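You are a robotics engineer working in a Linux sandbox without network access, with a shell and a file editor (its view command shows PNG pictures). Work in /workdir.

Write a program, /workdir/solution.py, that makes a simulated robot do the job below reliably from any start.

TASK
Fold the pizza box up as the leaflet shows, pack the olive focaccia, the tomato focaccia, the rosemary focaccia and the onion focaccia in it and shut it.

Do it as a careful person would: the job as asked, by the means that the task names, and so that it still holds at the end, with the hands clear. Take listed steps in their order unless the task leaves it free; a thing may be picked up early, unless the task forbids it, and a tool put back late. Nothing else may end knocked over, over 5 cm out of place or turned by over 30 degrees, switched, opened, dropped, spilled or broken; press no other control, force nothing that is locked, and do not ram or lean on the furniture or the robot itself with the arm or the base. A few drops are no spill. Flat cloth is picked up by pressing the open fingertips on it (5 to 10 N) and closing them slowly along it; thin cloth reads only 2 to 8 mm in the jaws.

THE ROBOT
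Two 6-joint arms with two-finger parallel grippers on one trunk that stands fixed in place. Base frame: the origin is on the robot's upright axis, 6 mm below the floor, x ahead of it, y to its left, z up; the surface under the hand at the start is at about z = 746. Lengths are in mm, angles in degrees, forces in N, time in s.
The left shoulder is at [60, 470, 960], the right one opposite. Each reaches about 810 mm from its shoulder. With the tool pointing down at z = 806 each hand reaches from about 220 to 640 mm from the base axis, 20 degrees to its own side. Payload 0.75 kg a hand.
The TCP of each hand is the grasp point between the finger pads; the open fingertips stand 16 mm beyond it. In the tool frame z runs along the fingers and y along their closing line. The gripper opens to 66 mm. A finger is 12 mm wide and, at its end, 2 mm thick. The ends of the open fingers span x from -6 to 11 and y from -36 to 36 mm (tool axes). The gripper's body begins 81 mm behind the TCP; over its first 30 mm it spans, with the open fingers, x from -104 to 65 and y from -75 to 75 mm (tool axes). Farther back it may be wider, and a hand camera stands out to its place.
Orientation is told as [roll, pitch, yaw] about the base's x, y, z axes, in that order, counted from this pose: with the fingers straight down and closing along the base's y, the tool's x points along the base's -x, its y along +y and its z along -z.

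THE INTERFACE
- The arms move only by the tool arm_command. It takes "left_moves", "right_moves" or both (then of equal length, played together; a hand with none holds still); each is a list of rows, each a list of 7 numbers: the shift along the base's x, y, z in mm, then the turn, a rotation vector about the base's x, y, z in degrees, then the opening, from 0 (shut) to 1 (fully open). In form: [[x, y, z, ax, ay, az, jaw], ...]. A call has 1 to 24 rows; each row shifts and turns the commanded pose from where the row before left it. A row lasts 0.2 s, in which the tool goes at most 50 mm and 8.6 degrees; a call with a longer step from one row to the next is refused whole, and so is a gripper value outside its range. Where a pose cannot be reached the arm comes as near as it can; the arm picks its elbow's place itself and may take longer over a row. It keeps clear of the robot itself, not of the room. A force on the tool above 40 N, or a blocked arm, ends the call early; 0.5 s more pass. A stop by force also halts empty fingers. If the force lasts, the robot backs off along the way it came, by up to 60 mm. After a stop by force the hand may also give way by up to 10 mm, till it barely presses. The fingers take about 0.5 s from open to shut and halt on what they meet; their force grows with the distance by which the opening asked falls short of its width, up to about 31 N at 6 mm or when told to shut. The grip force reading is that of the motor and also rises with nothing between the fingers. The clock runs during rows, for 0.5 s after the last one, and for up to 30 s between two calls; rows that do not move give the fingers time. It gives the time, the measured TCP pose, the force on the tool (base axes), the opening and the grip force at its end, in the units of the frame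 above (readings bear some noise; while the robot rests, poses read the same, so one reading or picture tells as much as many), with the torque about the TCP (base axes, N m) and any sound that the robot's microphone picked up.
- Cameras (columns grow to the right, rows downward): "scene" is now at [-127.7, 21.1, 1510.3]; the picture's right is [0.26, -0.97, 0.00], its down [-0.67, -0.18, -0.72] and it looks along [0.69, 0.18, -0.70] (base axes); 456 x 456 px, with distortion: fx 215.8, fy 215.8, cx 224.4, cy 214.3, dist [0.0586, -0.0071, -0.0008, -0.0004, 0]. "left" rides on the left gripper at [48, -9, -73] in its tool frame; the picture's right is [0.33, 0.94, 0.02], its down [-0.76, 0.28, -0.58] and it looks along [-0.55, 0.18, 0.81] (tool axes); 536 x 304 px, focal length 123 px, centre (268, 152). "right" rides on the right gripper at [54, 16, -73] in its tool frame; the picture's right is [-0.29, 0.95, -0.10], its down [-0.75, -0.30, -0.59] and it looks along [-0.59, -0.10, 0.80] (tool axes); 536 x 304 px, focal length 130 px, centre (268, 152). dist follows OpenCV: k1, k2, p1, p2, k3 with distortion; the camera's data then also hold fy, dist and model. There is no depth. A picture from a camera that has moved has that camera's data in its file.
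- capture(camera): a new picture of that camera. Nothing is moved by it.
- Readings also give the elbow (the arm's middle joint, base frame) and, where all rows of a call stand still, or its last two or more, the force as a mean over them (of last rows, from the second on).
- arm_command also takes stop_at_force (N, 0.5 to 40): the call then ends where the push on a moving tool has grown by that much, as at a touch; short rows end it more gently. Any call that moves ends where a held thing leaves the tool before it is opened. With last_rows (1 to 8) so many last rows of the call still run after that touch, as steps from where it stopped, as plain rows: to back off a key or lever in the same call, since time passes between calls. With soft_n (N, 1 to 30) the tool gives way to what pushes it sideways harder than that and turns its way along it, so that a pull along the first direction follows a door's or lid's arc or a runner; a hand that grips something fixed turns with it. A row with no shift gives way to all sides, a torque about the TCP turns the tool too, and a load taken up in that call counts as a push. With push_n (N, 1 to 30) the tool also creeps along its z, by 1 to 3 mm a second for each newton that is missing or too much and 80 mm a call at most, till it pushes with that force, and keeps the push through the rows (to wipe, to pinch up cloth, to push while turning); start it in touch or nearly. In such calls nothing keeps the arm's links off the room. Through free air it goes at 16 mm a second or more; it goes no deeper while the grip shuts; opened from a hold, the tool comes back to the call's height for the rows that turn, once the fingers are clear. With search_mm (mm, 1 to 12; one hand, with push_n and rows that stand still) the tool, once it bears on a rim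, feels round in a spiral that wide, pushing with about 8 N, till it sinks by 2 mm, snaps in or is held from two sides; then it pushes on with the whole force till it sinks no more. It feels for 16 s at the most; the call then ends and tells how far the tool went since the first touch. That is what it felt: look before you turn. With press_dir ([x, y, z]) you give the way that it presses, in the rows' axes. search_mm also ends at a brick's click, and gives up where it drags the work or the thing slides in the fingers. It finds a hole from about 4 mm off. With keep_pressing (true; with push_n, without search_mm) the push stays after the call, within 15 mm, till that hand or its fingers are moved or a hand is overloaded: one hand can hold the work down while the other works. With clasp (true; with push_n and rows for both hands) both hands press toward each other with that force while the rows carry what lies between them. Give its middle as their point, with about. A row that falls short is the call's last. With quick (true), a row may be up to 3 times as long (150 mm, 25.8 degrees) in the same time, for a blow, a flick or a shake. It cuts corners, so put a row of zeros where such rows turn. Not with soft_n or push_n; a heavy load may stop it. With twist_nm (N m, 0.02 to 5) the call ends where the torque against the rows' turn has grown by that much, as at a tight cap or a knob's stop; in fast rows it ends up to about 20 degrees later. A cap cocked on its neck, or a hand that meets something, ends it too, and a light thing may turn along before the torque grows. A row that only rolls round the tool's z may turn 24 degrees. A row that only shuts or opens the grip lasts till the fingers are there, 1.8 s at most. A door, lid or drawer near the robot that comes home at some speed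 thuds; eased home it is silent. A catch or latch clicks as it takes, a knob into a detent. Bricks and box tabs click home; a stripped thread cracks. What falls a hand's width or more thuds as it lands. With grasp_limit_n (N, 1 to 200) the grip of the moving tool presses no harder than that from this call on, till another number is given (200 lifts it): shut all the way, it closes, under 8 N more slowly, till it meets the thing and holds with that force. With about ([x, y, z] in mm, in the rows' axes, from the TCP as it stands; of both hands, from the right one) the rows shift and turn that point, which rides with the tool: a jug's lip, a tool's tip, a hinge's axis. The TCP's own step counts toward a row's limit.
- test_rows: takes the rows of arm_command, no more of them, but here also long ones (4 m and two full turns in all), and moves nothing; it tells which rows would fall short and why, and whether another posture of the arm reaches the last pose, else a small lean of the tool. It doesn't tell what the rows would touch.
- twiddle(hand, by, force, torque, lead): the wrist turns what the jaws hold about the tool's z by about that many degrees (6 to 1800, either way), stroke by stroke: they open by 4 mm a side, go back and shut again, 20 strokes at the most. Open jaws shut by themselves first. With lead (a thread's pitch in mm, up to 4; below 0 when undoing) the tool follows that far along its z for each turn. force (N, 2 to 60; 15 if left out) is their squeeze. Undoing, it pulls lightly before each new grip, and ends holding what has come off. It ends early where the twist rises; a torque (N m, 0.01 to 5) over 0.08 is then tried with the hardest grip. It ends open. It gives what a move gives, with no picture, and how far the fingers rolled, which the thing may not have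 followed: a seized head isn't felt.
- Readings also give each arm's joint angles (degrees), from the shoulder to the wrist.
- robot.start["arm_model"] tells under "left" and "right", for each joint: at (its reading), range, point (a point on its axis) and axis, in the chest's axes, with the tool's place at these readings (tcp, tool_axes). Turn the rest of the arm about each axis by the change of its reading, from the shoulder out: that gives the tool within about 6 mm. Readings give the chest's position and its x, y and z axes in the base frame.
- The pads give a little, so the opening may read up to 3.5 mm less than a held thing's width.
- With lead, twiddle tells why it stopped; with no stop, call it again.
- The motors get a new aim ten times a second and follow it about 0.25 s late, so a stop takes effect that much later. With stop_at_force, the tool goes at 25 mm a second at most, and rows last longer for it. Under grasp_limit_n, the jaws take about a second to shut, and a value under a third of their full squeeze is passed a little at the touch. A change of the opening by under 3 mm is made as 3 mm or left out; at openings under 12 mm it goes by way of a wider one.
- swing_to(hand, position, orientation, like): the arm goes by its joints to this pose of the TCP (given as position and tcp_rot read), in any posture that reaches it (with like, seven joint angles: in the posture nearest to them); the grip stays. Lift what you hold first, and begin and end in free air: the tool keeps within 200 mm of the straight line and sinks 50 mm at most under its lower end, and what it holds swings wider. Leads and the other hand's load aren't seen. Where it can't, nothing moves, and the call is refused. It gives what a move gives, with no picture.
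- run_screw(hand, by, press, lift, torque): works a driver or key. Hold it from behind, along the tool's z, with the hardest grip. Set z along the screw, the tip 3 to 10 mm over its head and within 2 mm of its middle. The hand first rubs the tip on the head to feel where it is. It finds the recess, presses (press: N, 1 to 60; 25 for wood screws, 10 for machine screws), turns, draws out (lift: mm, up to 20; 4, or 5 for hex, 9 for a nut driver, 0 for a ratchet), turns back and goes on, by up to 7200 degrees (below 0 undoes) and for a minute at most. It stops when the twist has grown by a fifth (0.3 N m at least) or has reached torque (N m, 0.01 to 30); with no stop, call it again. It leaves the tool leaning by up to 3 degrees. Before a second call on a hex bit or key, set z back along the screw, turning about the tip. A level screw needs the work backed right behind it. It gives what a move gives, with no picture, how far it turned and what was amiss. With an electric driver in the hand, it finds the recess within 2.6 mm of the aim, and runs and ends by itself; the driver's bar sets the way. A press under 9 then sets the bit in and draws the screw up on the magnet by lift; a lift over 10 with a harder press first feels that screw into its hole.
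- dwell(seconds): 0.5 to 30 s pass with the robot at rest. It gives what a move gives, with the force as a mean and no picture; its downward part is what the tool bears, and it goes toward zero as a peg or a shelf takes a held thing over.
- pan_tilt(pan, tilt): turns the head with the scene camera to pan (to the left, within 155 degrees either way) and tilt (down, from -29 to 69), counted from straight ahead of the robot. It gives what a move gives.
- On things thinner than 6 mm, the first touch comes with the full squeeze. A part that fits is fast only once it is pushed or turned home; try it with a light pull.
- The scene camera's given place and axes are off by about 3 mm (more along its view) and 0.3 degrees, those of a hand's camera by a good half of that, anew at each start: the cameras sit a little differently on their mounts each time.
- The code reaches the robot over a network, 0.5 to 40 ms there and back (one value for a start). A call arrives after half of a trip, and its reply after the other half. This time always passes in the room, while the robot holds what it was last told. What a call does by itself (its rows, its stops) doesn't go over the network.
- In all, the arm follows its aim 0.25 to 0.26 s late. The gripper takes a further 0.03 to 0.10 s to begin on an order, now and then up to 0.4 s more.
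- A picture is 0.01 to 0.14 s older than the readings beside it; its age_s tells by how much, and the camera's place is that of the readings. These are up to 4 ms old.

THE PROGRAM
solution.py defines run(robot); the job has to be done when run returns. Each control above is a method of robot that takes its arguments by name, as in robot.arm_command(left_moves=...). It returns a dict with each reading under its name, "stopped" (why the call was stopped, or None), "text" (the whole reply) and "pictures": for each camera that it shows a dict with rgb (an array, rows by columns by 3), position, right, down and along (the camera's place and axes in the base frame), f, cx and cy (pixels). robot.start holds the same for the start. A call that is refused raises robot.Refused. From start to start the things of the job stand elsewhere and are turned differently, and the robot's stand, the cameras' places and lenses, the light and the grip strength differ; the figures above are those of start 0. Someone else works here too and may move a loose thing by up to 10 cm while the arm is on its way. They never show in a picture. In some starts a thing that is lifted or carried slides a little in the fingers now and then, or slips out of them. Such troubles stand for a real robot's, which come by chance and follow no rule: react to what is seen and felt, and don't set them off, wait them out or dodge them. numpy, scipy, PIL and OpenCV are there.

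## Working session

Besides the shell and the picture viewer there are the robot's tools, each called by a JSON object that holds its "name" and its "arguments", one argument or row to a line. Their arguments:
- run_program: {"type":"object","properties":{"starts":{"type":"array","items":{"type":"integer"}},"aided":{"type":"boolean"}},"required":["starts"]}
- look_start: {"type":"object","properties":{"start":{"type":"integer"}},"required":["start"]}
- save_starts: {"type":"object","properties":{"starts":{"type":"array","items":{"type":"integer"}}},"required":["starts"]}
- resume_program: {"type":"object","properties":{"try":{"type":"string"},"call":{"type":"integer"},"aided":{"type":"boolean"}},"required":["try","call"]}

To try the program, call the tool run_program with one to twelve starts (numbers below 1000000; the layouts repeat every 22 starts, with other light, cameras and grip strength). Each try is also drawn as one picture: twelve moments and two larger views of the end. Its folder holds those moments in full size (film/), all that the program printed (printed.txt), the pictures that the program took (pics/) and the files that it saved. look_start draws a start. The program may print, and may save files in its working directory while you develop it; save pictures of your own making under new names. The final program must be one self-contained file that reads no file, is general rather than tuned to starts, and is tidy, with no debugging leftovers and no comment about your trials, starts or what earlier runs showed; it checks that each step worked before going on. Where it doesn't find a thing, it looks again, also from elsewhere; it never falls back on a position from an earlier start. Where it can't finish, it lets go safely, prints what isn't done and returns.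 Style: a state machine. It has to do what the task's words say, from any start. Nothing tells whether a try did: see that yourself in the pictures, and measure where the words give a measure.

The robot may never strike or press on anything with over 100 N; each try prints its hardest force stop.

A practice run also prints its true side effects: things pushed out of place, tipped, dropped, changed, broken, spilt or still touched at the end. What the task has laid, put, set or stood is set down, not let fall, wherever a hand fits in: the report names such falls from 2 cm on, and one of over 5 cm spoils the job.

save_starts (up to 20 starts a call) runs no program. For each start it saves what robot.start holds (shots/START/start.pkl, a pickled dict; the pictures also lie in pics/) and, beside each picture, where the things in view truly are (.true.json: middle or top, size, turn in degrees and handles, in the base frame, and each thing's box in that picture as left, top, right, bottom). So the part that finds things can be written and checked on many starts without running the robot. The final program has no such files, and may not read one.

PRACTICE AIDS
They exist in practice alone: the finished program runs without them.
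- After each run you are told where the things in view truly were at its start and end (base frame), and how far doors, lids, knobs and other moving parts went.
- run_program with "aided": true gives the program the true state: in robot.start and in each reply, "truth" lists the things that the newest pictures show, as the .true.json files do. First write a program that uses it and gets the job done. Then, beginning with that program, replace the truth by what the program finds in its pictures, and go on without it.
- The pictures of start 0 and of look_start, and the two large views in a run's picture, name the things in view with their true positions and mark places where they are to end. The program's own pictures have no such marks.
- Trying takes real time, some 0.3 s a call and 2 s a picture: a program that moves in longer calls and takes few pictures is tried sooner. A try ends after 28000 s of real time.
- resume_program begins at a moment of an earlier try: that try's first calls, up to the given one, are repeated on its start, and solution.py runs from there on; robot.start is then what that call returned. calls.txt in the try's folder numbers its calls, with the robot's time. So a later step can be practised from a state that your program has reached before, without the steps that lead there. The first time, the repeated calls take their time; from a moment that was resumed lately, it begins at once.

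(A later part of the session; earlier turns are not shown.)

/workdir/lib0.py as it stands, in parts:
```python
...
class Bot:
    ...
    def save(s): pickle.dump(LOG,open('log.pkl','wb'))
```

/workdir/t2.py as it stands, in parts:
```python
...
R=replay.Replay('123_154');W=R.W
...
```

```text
truly, at the start (base frame, mm): pizza box middle [349.0, 39.0, 732.0], turned -9.0 degrees; olive focaccia middle [582.0, -261.0, 754.0], turned 118.0 degrees; pizza box inside top [349.0, 41.0, 734.0], turned -9.0 degrees; tomato focaccia middle [548.0, -138.0, 754.0], turned -117.0 degrees; rosemary focaccia middle [505.0, -203.0, 754.0], turned -36.0 degrees; onion focaccia middle [615.0, -192.0, 754.0], turned 158.0 degrees; pizza box back wall middle [365.0, 144.0, 732.0], turned to -0.0 degrees (shut 90.0, open 0.0); pizza box left side middle [225.0, 58.0, 732.0], turned to 0.0 degrees (shut 90.0, open 0.0); pizza box front wall middle [333.0, -66.0, 732.0], turned to -0.0 degrees (shut 90.0, open 0.0); pizza box right side middle [473.0, 20.0, 732.0], turned to 0.0 degrees (shut 90.0, open 0.0); pizza box left back ear middle [241.0, 162.0, 732.0], turned to 0.0 degrees (shut 90.0, open 0.0); pizza box wall top middle [329.0, -93.0, 732.0], turned to -0.0 degrees (shut 90.0, open 0.0); pizza box right back ear middle [489.0, 124.0, 732.0], turned to 0.0 degrees (shut 90.0, open 0.0); pizza box inner wall middle [325.0, -119.0, 732.0], turned to -0.0 degrees (shut 90.0, open 0.0); pizza box right front ear middle [457.0, -86.0, 732.0], turned to -0.0 degrees (shut 90.0, open 0.0); pizza box lid middle [380.0, 243.0, 732.0], turned to 0.0 degrees (shut 90.0, open 0.0)
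truly, at the end (base frame, mm): pizza box middle [392.0, -9.0, 732.0], turned -5.0 degrees; pizza box wall top middle [385.0, -87.0, 781.0], turned to 88.4 degrees (shut 90.0, open 0.0); pizza box front wall middle [385.0, -90.0, 757.0], turned to 89.4 degrees (shut 90.0, open 0.0); pizza box lid flap middle [386.0, -79.0, 759.0], turned to 86.7 degrees (shut 90.0, open 0.0); pizza box inner wall middle [386.0, -83.0, 757.0], turned to 90.8 degrees (shut 90.0, open 0.0); pizza box left lid wing middle [299.0, 3.0, 762.0], turned to 99.9 degrees (shut 90.0, open 0.0); pizza box lid middle [393.0, -2.0, 780.0], turned to 93.0 degrees (shut 90.0, open 0.0); pizza box left side middle [291.0, 0.0, 757.0], turned to 89.6 degrees (shut 90.0, open 0.0); pizza box left back ear middle [325.0, 75.0, 757.0], turned to 90.5 degrees (shut 90.0, open 0.0); pizza box back wall middle [399.0, 73.0, 757.0], turned to 87.5 degrees (shut 90.0, open 0.0); pizza box right side middle [493.0, -18.0, 757.0], turned to 89.6 degrees (shut 90.0, open 0.0); serving board middle [566.0, -195.0, 737.0], turned -31.0 degrees; leaflet middle [718.0, 218.0, 864.0], turned -85.0 degrees
truly, parts that move: pizza box back wall turns from 90 (shut) to 0 (open) degrees: -0 at the start, -1.6 to 90.6 on the way, 87.5 at the end; pizza box left side turns from 90 (shut) to 0 (open) degrees: 0 at the start, 0 to 148.3 on the way, 89.6 at the end; pizza box front wall turns from 90 (shut) to 0 (open) degrees: -0 at the start, -0 to 91.3 on the way, 89.4 at the end; pizza box right side turns from 90 (shut) to 0 (open) degrees: 0 at the start, 0 to 142.9 on the way, 89.6 at the end; pizza box left back ear turns from 90 (shut) to 0 (open) degrees: 0 at the start, -27.9 to 165.7 on the way, 90.5 at the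 end; pizza box wall top turns from 90 (shut) to 0 (open) degrees: -0 at the start, -0 to 117.9 on the way, 88.4 at the end; pizza box right back ear turns from 90 (shut) to 0 (open) degrees: 0 at the start, -14.5 to 162.1 on the way, 90.7 at the end; pizza box inner wall turns from 90 (shut) to 0 (open) degrees: -0 at the start, -0 to 109 on the way, 90.8 at the end
Starting over with raising the near side because the finger slipped off the near side.
The box is folded, holds the four focaccias and is shut.

start 180: the program ran to its end; ended at 1309 s after 667 calls; force stops 0; side effects: none; picture: runs/145_start180/film.png
truly, at the start (base frame, mm): pizza box middle [447.0, 168.0, 746.0], turned -11.0 degrees; olive focaccia middle [276.0, -319.0, 766.0], turned 147.0 degrees; pizza box inside top [448.0, 169.0, 747.0], turned -11.0 degrees; tomato focaccia middle [362.0, -325.0, 766.0], turned 167.0 degrees; rosemary focaccia middle [384.0, -241.0, 766.0], turned 145.0 degrees; onion focaccia middle [286.0, -219.0, 766.0], turned 100.0 degrees; pizza box left front ear middle [303.0, 87.0, 746.0], turned to -0.0 degrees (shut 90.0, open 0.0); pizza box wall top middle [421.0, 37.0, 746.0], turned to -0.0 degrees (shut 90.0, open 0.0); pizza box inner wall middle [416.0, 11.0, 746.0], turned to -0.0 degrees (shut 90.0, open 0.0); pizza box front wall middle [426.0, 64.0, 746.0], turned to -0.0 degrees (shut 90.0, open 0.0); pizza box left side middle [324.0, 193.0, 746.0], turned to 0.0 degrees (shut 90.0, open 0.0); serving board middle [335.0, -274.0, 750.0], turned -4.0 degrees; pizza box right front ear middle [549.0, 37.0, 746.0], turned to -0.0 degrees (shut 90.0, open 0.0); pizza box right side middle [571.0, 143.0, 746.0], turned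 to 0.0 degrees (shut 90.0, open 0.0); pizza box left back ear middle [345.0, 296.0, 746.0], turned to 0.0 degrees (shut 90.0, open 0.0); pizza box back wall middle [468.0, 271.0, 746.0], turned to -0.0 degrees (shut 90.0, open 0.0)
truly, at the end (base frame, mm): pizza box middle [412.0, 9.0, 746.0], turned -17.0 degrees; pizza box wall top middle [389.0, -66.0, 794.0], turned to 90.1 degrees (shut 90.0, open 0.0); pizza box front wall middle [388.0, -69.0, 770.0], turned to 89.4 degrees (shut 90.0, open 0.0); pizza box lid flap middle [392.0, -58.0, 773.0], turned to 86.7 degrees (shut 90.0, open 0.0); pizza box inner wall middle [390.0, -62.0, 770.0], turned to 89.1 degrees (shut 90.0, open 0.0); pizza box left lid wing middle [323.0, 40.0, 775.0], turned to 100.8 degrees (shut 90.0, open 0.0); pizza box lid middle [414.0, 16.0, 793.0], turned to 93.0 degrees (shut 90.0, open 0.0); pizza box left side middle [314.0, 38.0, 770.0], turned to 89.6 degrees (shut 90.0, open 0.0); pizza box left back ear middle [363.0, 105.0, 770.0], turned to 90.7 degrees (shut 90.0, open 0.0); pizza box back wall middle [436.0, 88.0, 770.0], turned to 87.6 degrees (shut 90.0, open 0.0); serving board middle [335.0, -274.0, 750.0], turned -4.0 degrees; pizza box right side middle [509.0, -20.0, 770.0], turned to 89.6 degrees (shut 90.0, open 0.0); leaflet middle [773.0, 250.0, 877.0], turned -107.0 degrees
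truly, parts that move: pizza box left front ear turns from 90 (shut) to 0 (open) degrees: -0 at the start, -24.3 to 150.6 on the way, 89.6 at the end; pizza box wall top turns from 90 (shut) to 0 (open) degrees: -0 at the start, -0 to 118.9 on the way, 90.1 at the end; pizza box inner wall turns from 90 (shut) to 0 (open) degrees: -0 at the start, -0 to 109.3 on the way, 89.1 at the end; pizza box front wall turns from 90 (shut) to 0 (open) degrees: -0 at the start, -0 to 93.4 on the way, 89.4 at the end; pizza box left side turns from 90 (shut) to 0 (open) degrees: 0 at the start, 0 to 146.9 on the way, 89.6 at the end; pizza box right front ear turns from 90 (shut) to 0 (open) degrees: -0 at the start, -9.6 to 147.9 on the way, 89.6 at the end; pizza box right side turns from 90 (shut) to 0 (open) degrees: 0 at the start, 0 to 140.7 on the way, 89.6 at the end; pizza box left back ear turns from 90 (shut) to 0 (open) degrees: 0 at the start, -24.6 to 162.7 on the way, 90.7 at the end
The box is folded, holds the four focaccias and is shut.

start 181: the program ran to its end; ended at 1633 s after 825 calls; force stops 0; side effects: none; picture: runs/145_start181/film.png
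truly, at the start (base frame, mm): pizza box middle [437.0, 228.0, 746.0], turned 15.0 degrees; olive focaccia middle [386.0, -192.0, 766.0], turned -72.0 degrees; pizza box inside top [437.0, 230.0, 747.0], turned 15.0 degrees; tomato focaccia middle [499.0, -148.0, 766.0], turned 164.0 degrees; rosemary focaccia middle [416.0, -117.0, 766.0], turned 152.0 degrees; onion focaccia middle [472.0, -242.0, 766.0], turned 10.0 degrees; pizza box left side middle [316.0, 195.0, 746.0], turned to 0.0 degrees (shut 90.0, open 0.0); serving board middle [444.0, -171.0, 750.0], turned -125.0 degrees; pizza box left front ear middle [344.0, 91.0, 746.0], turned to -0.0 degrees (shut 90.0, open 0.0); pizza box left back ear middle [288.0, 296.0, 746.0], turned to 0.0 degrees (shut 90.0, open 0.0); pizza box front wall middle [465.0, 126.0, 746.0], turned to -0.0 degrees (shut 90.0, open 0.0); pizza box wall top middle [472.0, 100.0, 746.0], turned to -0.0 degrees (shut 90.0, open 0.0); pizza box inner wall middle [479.0, 74.0, 746.0], turned to -0.0 degrees (shut 90.0, open 0.0); pizza box back wall middle [409.0, 330.0, 746.0], turned to -0.0 degrees (shut 90.0, open 0.0); pizza box left lid wing middle [270.0, 399.0, 746.0], turned to 0.0 degrees (shut 90.0, open 0.0); pizza box right side middle [558.0, 261.0, 746.0], turned to 0.0 degrees (shut 90.0, open 0.0)
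truly, at the end (base frame, mm): pizza box middle [383.0, 78.0, 746.0], turned -5.0 degrees; pizza box wall top middle [376.0, -1.0, 794.0], turned to 89.9 degrees (shut 90.0, open 0.0); pizza box lid flap middle [377.0, 8.0, 774.0], turned to 87.6 degrees (shut 90.0, open 0.0); pizza box front wall middle [376.0, -4.0, 770.0], turned to 89.4 degrees (shut 90.0, open 0.0); pizza box inner wall middle [376.0, 3.0, 770.0], turned to 89.3 degrees (shut 90.0, open 0.0); pizza box left lid wing middle [289.0, 89.0, 776.0], turned to 99.4 degrees (shut 90.0, open 0.0); pizza box lid middle [383.0, 84.0, 794.0], turned to 92.1 degrees (shut 90.0, open 0.0); pizza box left side middle [282.0, 86.0, 770.0], turned to 90.7 degrees (shut 90.0, open 0.0); pizza box back wall middle [389.0, 160.0, 770.0], turned to 87.7 degrees (shut 90.0, open 0.0); serving board middle [444.0, -172.0, 750.0], turned -125.0 degrees; pizza box right side middle [484.0, 69.0, 770.0], turned to 89.7 degrees (shut 90.0, open 0.0)
truly, parts that move: pizza box left side turns from 90 (shut) to 0 (open) degrees: 0 at the start, 0 to 147.4 on the way, 90.7 at the end; pizza box left front ear turns from 90 (shut) to 0 (open) degrees: -0 at the start, -25.9 to 146.8 on the way, 89.6 at the end; pizza box left back ear turns from 90 (shut) to 0 (open) degrees: 0 at the start, -26.2 to 169.7 on the way, 93.7 at the end; pizza box front wall turns from 90 (shut) to 0 (open) degrees: -0 at the start, -0 to 90.6 on the way, 89.4 at the end; pizza box wall top turns from 90 (shut) to 0 (open) degrees: -0 at the start, -0 to 115.5 on the way, 89.9 at the end; pizza box inner wall turns from 90 (shut) to 0 (open) degrees: -0 at the start, -0 to 108.9 on the way, 89.3 at the end; pizza box back wall turns from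 90 (shut) to 0 (open) degrees: -0 at the start, -1.5 to 90.8 on the way, 87.7 at the end; pizza box left lid wing turns from 90 (shut) to 0 (open) degrees: 0 at the start, -1.4 to 172 on the way, 99.4 at the end
Starting over with folding in the far wing because the far wing did not fold flat.
Starting over with packing the focaccias because a focaccia is no longer where it was.
The box is folded, holds the four focaccias and is shut.

start 182: the program ran to its end; ended at 1428 s after 736 calls; force stops 0; side effects: none; picture: runs/145_start182/film.png
truly, at the start (base frame, mm): pizza box middle [307.0, 136.0, 734.0], turned -42.0 degrees; olive focaccia middle [427.0, -198.0, 754.0], turned -163.0 degrees; pizza box inside top [308.0, 137.0, 735.0], turned -42.0 degrees; tomato focaccia middle [546.0, -176.0, 754.0], turned 7.0 degrees; rosemary focaccia middle [501.0, -260.0, 754.0], turned 165.0 degrees; onion focaccia middle [509.0, -106.0, 754.0], turned -126.0 degrees; pizza box right side middle [400.0, 52.0, 734.0], turned to 0.0 degrees (shut 90.0, open 0.0); serving board middle [498.0, -182.0, 738.0], turned -39.0 degrees; pizza box front wall middle [236.0, 57.0, 734.0], turned to -0.0 degrees (shut 90.0, open 0.0); pizza box right front ear middle [328.0, -28.0, 734.0], turned to -0.0 degrees (shut 90.0, open 0.0); pizza box wall top middle [218.0, 37.0, 734.0], turned to -0.0 degrees (shut 90.0, open 0.0); pizza box right back ear middle [471.0, 130.0, 734.0], turned to 0.0 degrees (shut 90.0, open 0.0); pizza box back wall middle [378.0, 215.0, 734.0], turned to -0.0 degrees (shut 90.0, open 0.0); pizza box inner wall middle [200.0, 17.0, 734.0], turned to 0.0 degrees (shut 90.0, open 0.0); pizza box left side middle [214.0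, 220.0, 734.0], turned to 0.0 degrees (shut 90.0, open 0.0); pizza box left front ear middle [142.0, 140.0, 734.0], turned to -0.0 degrees (shut 90.0, open 0.0)
truly, at the end (base frame, mm): pizza box wall top middle [390.0, -21.0, 782.0], turned to 90.2 degrees (shut 90.0, open 0.0); pizza box front wall middle [390.0, -25.0, 758.0], turned to 89.4 degrees (shut 90.0, open 0.0); pizza box inner wall middle [390.0, -17.0, 758.0], turned to 88.9 degrees (shut 90.0, open 0.0); pizza box lid flap middle [390.0, -13.0, 756.0], turned to 84.8 degrees (shut 90.0, open 0.0); pizza box lid middle [388.0, 64.0, 778.0], turned to 94.8 degrees (shut 90.0, open 0.0); pizza box left side middle [287.0, 54.0, 758.0], turned to 89.6 degrees (shut 90.0, open 0.0); pizza box left lid wing middle [294.0, 59.0, 760.0], turned to 99.8 degrees (shut 90.0, open 0.0); pizza box back wall middle [386.0, 140.0, 758.0], turned to 87.6 degrees (shut 90.0, open 0.0); pizza box right side middle [489.0, 60.0, 758.0], turned to 91.6 degrees (shut 90.0, open 0.0); serving board middle [498.0, -182.0, 738.0], turned -39.0 degrees; leaflet middle [701.0, 267.0, 865.0], turned -95.0 degrees
truly, parts that move: pizza box right side turns from 90 (shut) to 0 (open) degrees: 0 at the start, 0 to 143.8 on the way, 91.6 at the end; pizza box front wall turns from 90 (shut) to 0 (open) degrees: -0 at the start, -0.1 to 90.5 on the way, 89.4 at the end; pizza box right front ear turns from 90 (shut) to 0 (open) degrees: -0 at the start, -16.6 to 148.5 on the way, 89.6 at the end; pizza box wall top turns from 90 (shut) to 0 (open) degrees: -0 at the start, -0 to 114.7 on the way, 90.2 at the end; pizza box right back ear turns from 90 (shut) to 0 (open) degrees: 0 at the start, -16.9 to 162.4 on the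 way, 89.5 at the end; pizza box back wall turns from 90 (shut) to 0 (open) degrees: -0 at the start, -1.5 to 90.8 on the way, 87.6 at the end; pizza box inner wall turns from 90 (shut) to 0 (open) degrees: 0 at the start, 0 to 108.4 on the way, 88.9 at the end; pizza box left side turns from 90 (shut) to 0 (open) degrees: 0 at the start, 0 to 145.9 on the way, 89.6 at the end
Starting over with folding in the far wing because the far wing did not fold flat.
The box is folded, holds the four focaccias and is shut.

start 183: the program ran to its end; ended at 1374 s after 673 calls; force stops 0; side effects: none; picture: runs/145_start183/film.png
truly, at the start (base frame, mm): pizza box middle [338.0, 206.0, 749.0], turned 5.0 degrees; olive focaccia middle [453.0, -164.0, 770.0], turned 16.0 degrees; pizza box inside top [338.0, 208.0, 751.0], turned 5.0 degrees; tomato focaccia middle [343.0, -134.0, 770.0], turned -170.0 degrees; rosemary focaccia middle [369.0, -199.0, 770.0], turned 128.0 degrees; onion focaccia middle [427.0, -94.0, 770.0], turned 176.0 degrees; serving board middle [403.0, -130.0, 753.0], turned 109.0 degrees; pizza box front wall middle [347.0, 100.0, 749.0], turned to -0.0 degrees (shut 90.0, open 0.0); pizza box wall top middle [349.0, 73.0, 749.0], turned to -0.0 degrees (shut 90.0, open 0.0); pizza box left side middle [213.0, 196.0, 749.0], turned to 0.0 degrees (shut 90.0, open 0.0); pizza box left front ear middle [222.0, 89.0, 749.0], turned to -0.0 degrees (shut 90.0, open 0.0); pizza box inner wall middle [351.0, 46.0, 749.0], turned to -0.0 degrees (shut 90.0, open 0.0); pizza box back wall middle [330.0, 311.0, 749.0], turned to -0.0 degrees (shut 90.0, open 0.0); pizza box right side middle [464.0, 216.0, 749.0], turned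 to 0.0 degrees (shut 90.0, open 0.0); pizza box right front ear middle [472.0, 109.0, 749.0], turned to -0.0 degrees (shut 90.0, open 0.0); pizza box left back ear middle [205.0, 301.0, 749.0], turned to 0.0 degrees (shut 90.0, open 0.0)
truly, at the end (base frame, mm): pizza box middle [381.0, 174.0, 749.0], turned -1.0 degrees; pizza box wall top middle [379.0, 95.0, 797.0], turned to 84.8 degrees (shut 90.0, open 0.0); pizza box lid flap middle [379.0, 104.0, 777.0], turned to 87.0 degrees (shut 90.0, open 0.0); pizza box front wall middle [379.0, 92.0, 773.0], turned to 89.4 degrees (shut 90.0, open 0.0); pizza box inner wall middle [379.0, 99.0, 774.0], turned to 94.3 degrees (shut 90.0, open 0.0); pizza box left lid wing middle [287.0, 180.0, 779.0], turned to 99.9 degrees (shut 90.0, open 0.0); pizza box lid middle [381.0, 181.0, 797.0], turned to 92.6 degrees (shut 90.0, open 0.0); pizza box left side middle [279.0, 176.0, 773.0], turned to 89.8 degrees (shut 90.0, open 0.0); pizza box left back ear middle [308.0, 254.0, 773.0], turned to 89.6 degrees (shut 90.0, open 0.0); pizza box back wall middle [383.0, 256.0, 773.0], turned to 87.4 degrees (shut 90.0, open 0.0); pizza box right side middle [483.0, 171.0, 773.0], turned to 89.6 degrees (shut 90.0, open 0.0); serving board middle [403.0, -130.0, 753.0], turned 109.0 degrees
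truly, parts that move: pizza box front wall turns from 90 (shut) to 0 (open) degrees: -0 at the start, -0 to 90.5 on the way, 89.4 at the end; pizza box wall top turns from 90 (shut) to 0 (open) degrees: -0 at the start, -0 to 97.4 on the way, 84.8 at the end; pizza box left side turns from 90 (shut) to 0 (open) degrees: 0 at the start, 0 to 149.8 on the way, 89.8 at the end; pizza box left front ear turns from 90 (shut) to 0 (open) degrees: -0 at the start, -33 to 141.2 on the way, 89.6 at the end; pizza box inner wall turns from 90 (shut) to 0 (open) degrees: -0 at the start, -0 to 104.6 on the way, 94.3 at the end; pizza box back wall turns from 90 (shut) to 0 (open) degrees: -0 at the start, -1.7 to 90.7 on the way, 87.4 at the end; pizza box right side turns from 90 (shut) to 0 (open) degrees: 0 at the start, 0 to 143.5 on the way, 89.6 at the end; pizza box right front ear turns from 90 (shut) to 0 (open) degrees: -0 at the start, -15.9 to 146.5 on the way, 89.6 at the end
The box is folded, holds the four focaccias and is shut.

start 184: the program ran to its end; ended at 1422 s after 733 calls; force stops 0; side effects: none; picture: runs/145_start184/film.png
truly, at the start (base frame, mm): pizza box middle [287.0, 71.0, 738.0], turned -10.0 degrees; olive focaccia middle [463.0, -203.0, 759.0], turned 144.0 degrees; pizza box inside top [287.0, 72.0, 740.0], turned -10.0 degrees; tomato focaccia middle [510.0, -279.0, 759.0], turned -14.0 degrees; rosemary focaccia middle [401.0, -313.0, 759.0], turned 91.0 degrees; onion focaccia middle [384.0, -228.0, 759.0], turned 156.0 degrees; serving board middle [439.0, -249.0, 743.0], turned -63.0 degrees; pizza box right side middle [411.0, 49.0, 738.0], turned to 0.0 degrees (shut 90.0, open 0.0); pizza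 box right front ear middle [392.0, -57.0, 738.0], turned to -0.0 degrees (shut 90.0, open 0.0); pizza box front wall middle [269.0, -34.0, 738.0], turned to -0.0 degrees (shut 90.0, open 0.0); pizza box wall top middle [264.0, -61.0, 738.0], turned to -0.0 degrees (shut 90.0, open 0.0); pizza box inner wall middle [260.0, -87.0, 738.0], turned to -0.0 degrees (shut 90.0, open 0.0); pizza box right back ear middle [429.0, 153.0, 738.0], turned to 0.0 degrees (shut 90.0, open 0.0); pizza box back wall middle [305.0, 175.0, 738.0], turned to -0.0 degrees (shut 90.0, open 0.0); pizza box left side middle [163.0, 92.0, 738.0], turned to 0.0 degrees (shut 90.0, open 0.0); pizza box left back ear middle [182.0, 196.0, 738.0], turned to 0.0 degrees (shut 90.0, open 0.0)
truly, at the end (base frame, mm): pizza box middle [392.0, 4.0, 738.0], turned -2.0 degrees; pizza box wall top middle [390.0, -74.0, 787.0], turned to 89.6 degrees (shut 90.0, open 0.0); pizza box front wall middle [389.0, -77.0, 763.0], turned to 89.4 degrees (shut 90.0, open 0.0); pizza box inner wall middle [390.0, -70.0, 763.0], turned to 89.6 degrees (shut 90.0, open 0.0); pizza box lid flap middle [390.0, -66.0, 764.0], turned to 86.3 degrees (shut 90.0, open 0.0); pizza box left lid wing middle [299.0, 12.0, 767.0], turned to 100.1 degrees (shut 90.0, open 0.0); pizza box lid middle [393.0, 11.0, 785.0], turned to 93.4 degrees (shut 90.0, open 0.0); pizza box left side middle [291.0, 8.0, 763.0], turned to 91.2 degrees (shut 90.0, open 0.0); pizza box back wall middle [395.0, 87.0, 763.0], turned to 87.6 degrees (shut 90.0, open 0.0); serving board middle [439.0, -249.0, 743.0], turned -63.0 degrees; pizza box right side middle [494.0, 1.0, 763.0], turned to 89.7 degrees (shut 90.0, open 0.0); leaflet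 middle [700.0, 72.0, 870.0], turned -89.0 degrees
truly, parts that move: pizza box right side turns from 90 (shut) to 0 (open) degrees: 0 at the start, 0 to 143.6 on the way, 89.7 at the end; pizza box right front ear turns from 90 (shut) to 0 (open) degrees: -0 at the start, -16.1 to 146.6 on the way, 89.6 at the end; pizza box front wall turns from 90 (shut) to 0 (open) degrees: -0 at the start, -0 to 92.2 on the way, 89.4 at the end; pizza box wall top turns from 90 (shut) to 0 (open) degrees: -0 at the start, -0 to 119.6 on the way, 89.6 at the end; pizza box inner wall turns from 90 (shut) to 0 (open) degrees: -0 at the start, -0 to 109.3 on the way, 89.6 at the end; pizza box right back ear turns from 90 (shut) to 0 (open) degrees: 0 at the start, -16.4 to 162.6 on the way, 91 at the end; pizza box back wall turns from 90 (shut) to 0 (open) degrees: -0 at the start, -1.5 to 90.7 on the way, 87.6 at the end; pizza box left side turns from 90 (shut) to 0 (open) degrees: 0 at the start, 0 to 145.7 on the way, 91.2 at the end
Starting over with raising the near side because the finger slipped off the near side.
The box is folded, holds the four focaccias and is shut.
```

View /workdir/runs/145_start242/film.png

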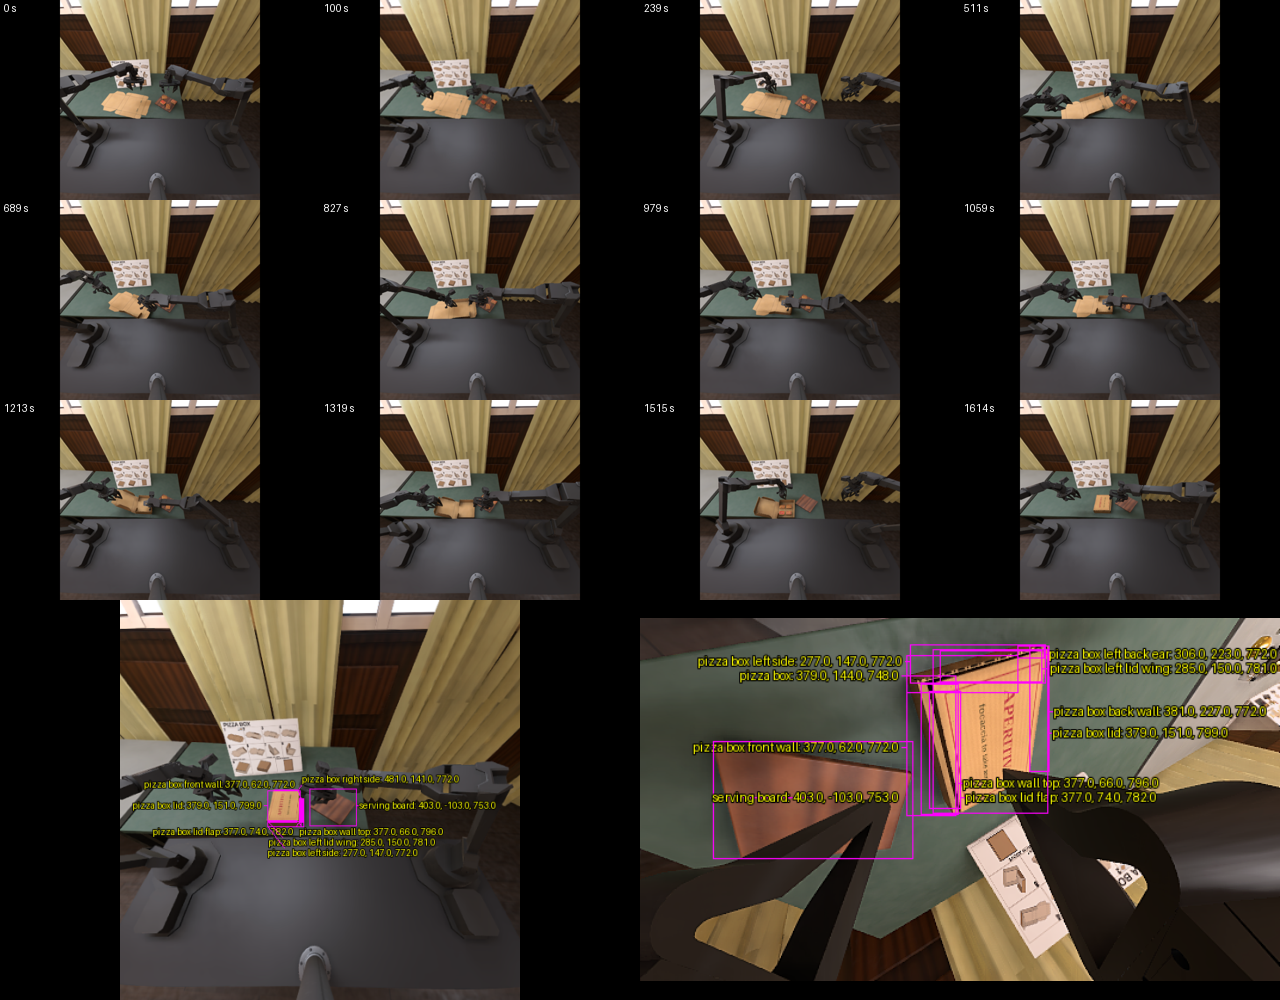

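View /workdir/runs/145_start183/film.png

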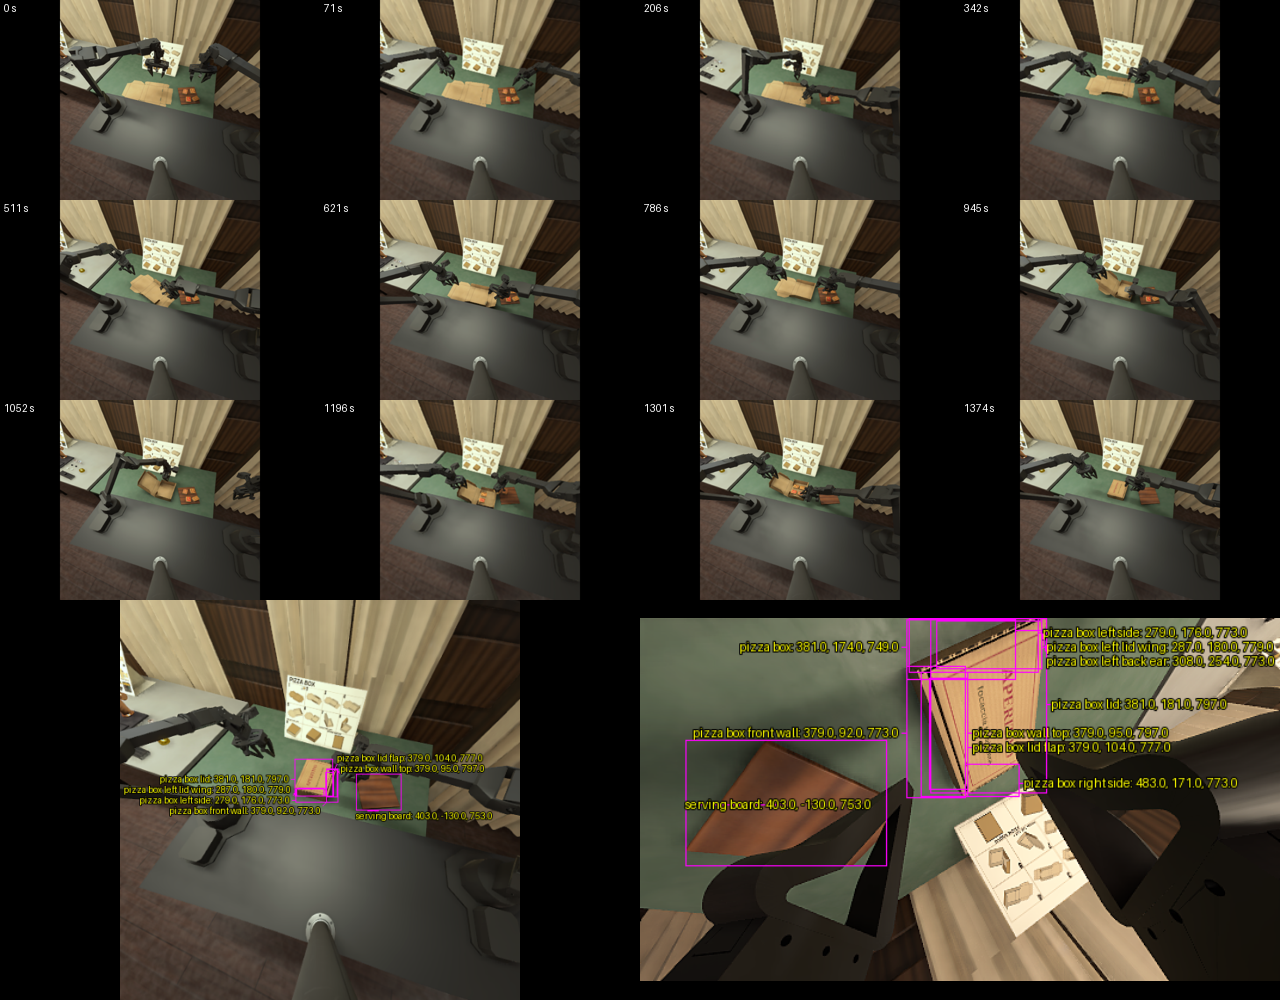

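```bash
cd /workdir && ls runs/145_start183 runs/145_start183/film && ls runs/145_start183/pics | tail -20
```

```text
runs/145_start183:
calls.txt
film
film.png
pics
printed.txt
solution.py

runs/145_start183/film:
00_0s.png
01_71s.png
02_206s.png
03_342s.png
04_511s.png
05_621s.png
06_786s.png
07_945s.png
08_1052s.png
09_1196s.png
10_1301s.png
11_1374s.png
661_scene.json
661_scene.png
671_left.json
671_left.png
672_right.json
672_right.png
673_scene.json
673_scene.png
677_right.json
677_right.png
678_scene.json
678_scene.png
714_left.json
714_left.png
718_left.json
718_left.png
719_right.json
719_right.png
720_scene.json
720_scene.png
```

```bash
cd /workdir && for s in 198 242 173 183; do echo $s; ls runs/145_start$s/pics/*.png | xargs -n1 basename | sort -n | tail -14 | tr '\n' ' '; echo; done
cat > ends.py <<'E'
import sys,glob,os,re
from PIL import Image, ImageDraw
run=sys.argv[1]
ds=sorted(glob.glob(f'runs/{run}_start*'))
W,H=400,227
for part,name in ((0,'a'),(1,'b')):
    sel=ds[part*6:part*6+6]
    if not sel: continue
    im=Image.new('RGB',(W*4,H*len(sel)))
    for r,d in enumerate(sel):
        ps=sorted(glob.glob(d+'/pics/*.png'),key=lambda p:int(os.path.basename(p).split('_')[0]))
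        L=[p for p in ps if 'left' in os.path.basename(p)]; R=[p for p in ps if 'right' in os.path.basename(p)]
        for c,p in enumerate((L[-3],R[-2],L[-1],R[-1])):
            t=Image.open(p).resize((W,H)); ImageDraw.Draw(t).text((3,3),d.split('start')[1]+' '+os.path.basename(p),fill='yellow'); im.paste(t,(c*W,r*H))
    im.save(f'pics/ends_{name}.png')
E
python3 ends.py 145
```

```text
198
918_left.png 919_right.png 920_scene.png 923_left.png 924_scene.png 934_left.png 935_right.png 936_scene.png 939_right.png 940_scene.png 975_left.png 978_left.png 979_right.png 980_scene.png 
242
791_left.png 792_right.png 793_scene.png 796_left.png 797_scene.png 807_left.png 808_right.png 809_scene.png 812_right.png 813_scene.png 850_left.png 853_left.png 854_right.png 855_scene.png 
173
622_right.png 626_right.png 632_right.png 634_right.png 645_right.png 649_left.png 650_right.png 651_scene.png 655_right.png 656_scene.png 693_left.png 697_left.png 698_right.png 699_scene.png 
183
655_left.png 656_right.png 657_scene.png 660_left.png 661_scene.png 671_left.png 672_right.png 673_scene.png 677_right.png 678_scene.png 714_left.png 718_left.png 719_right.png 720_scene.png 
```

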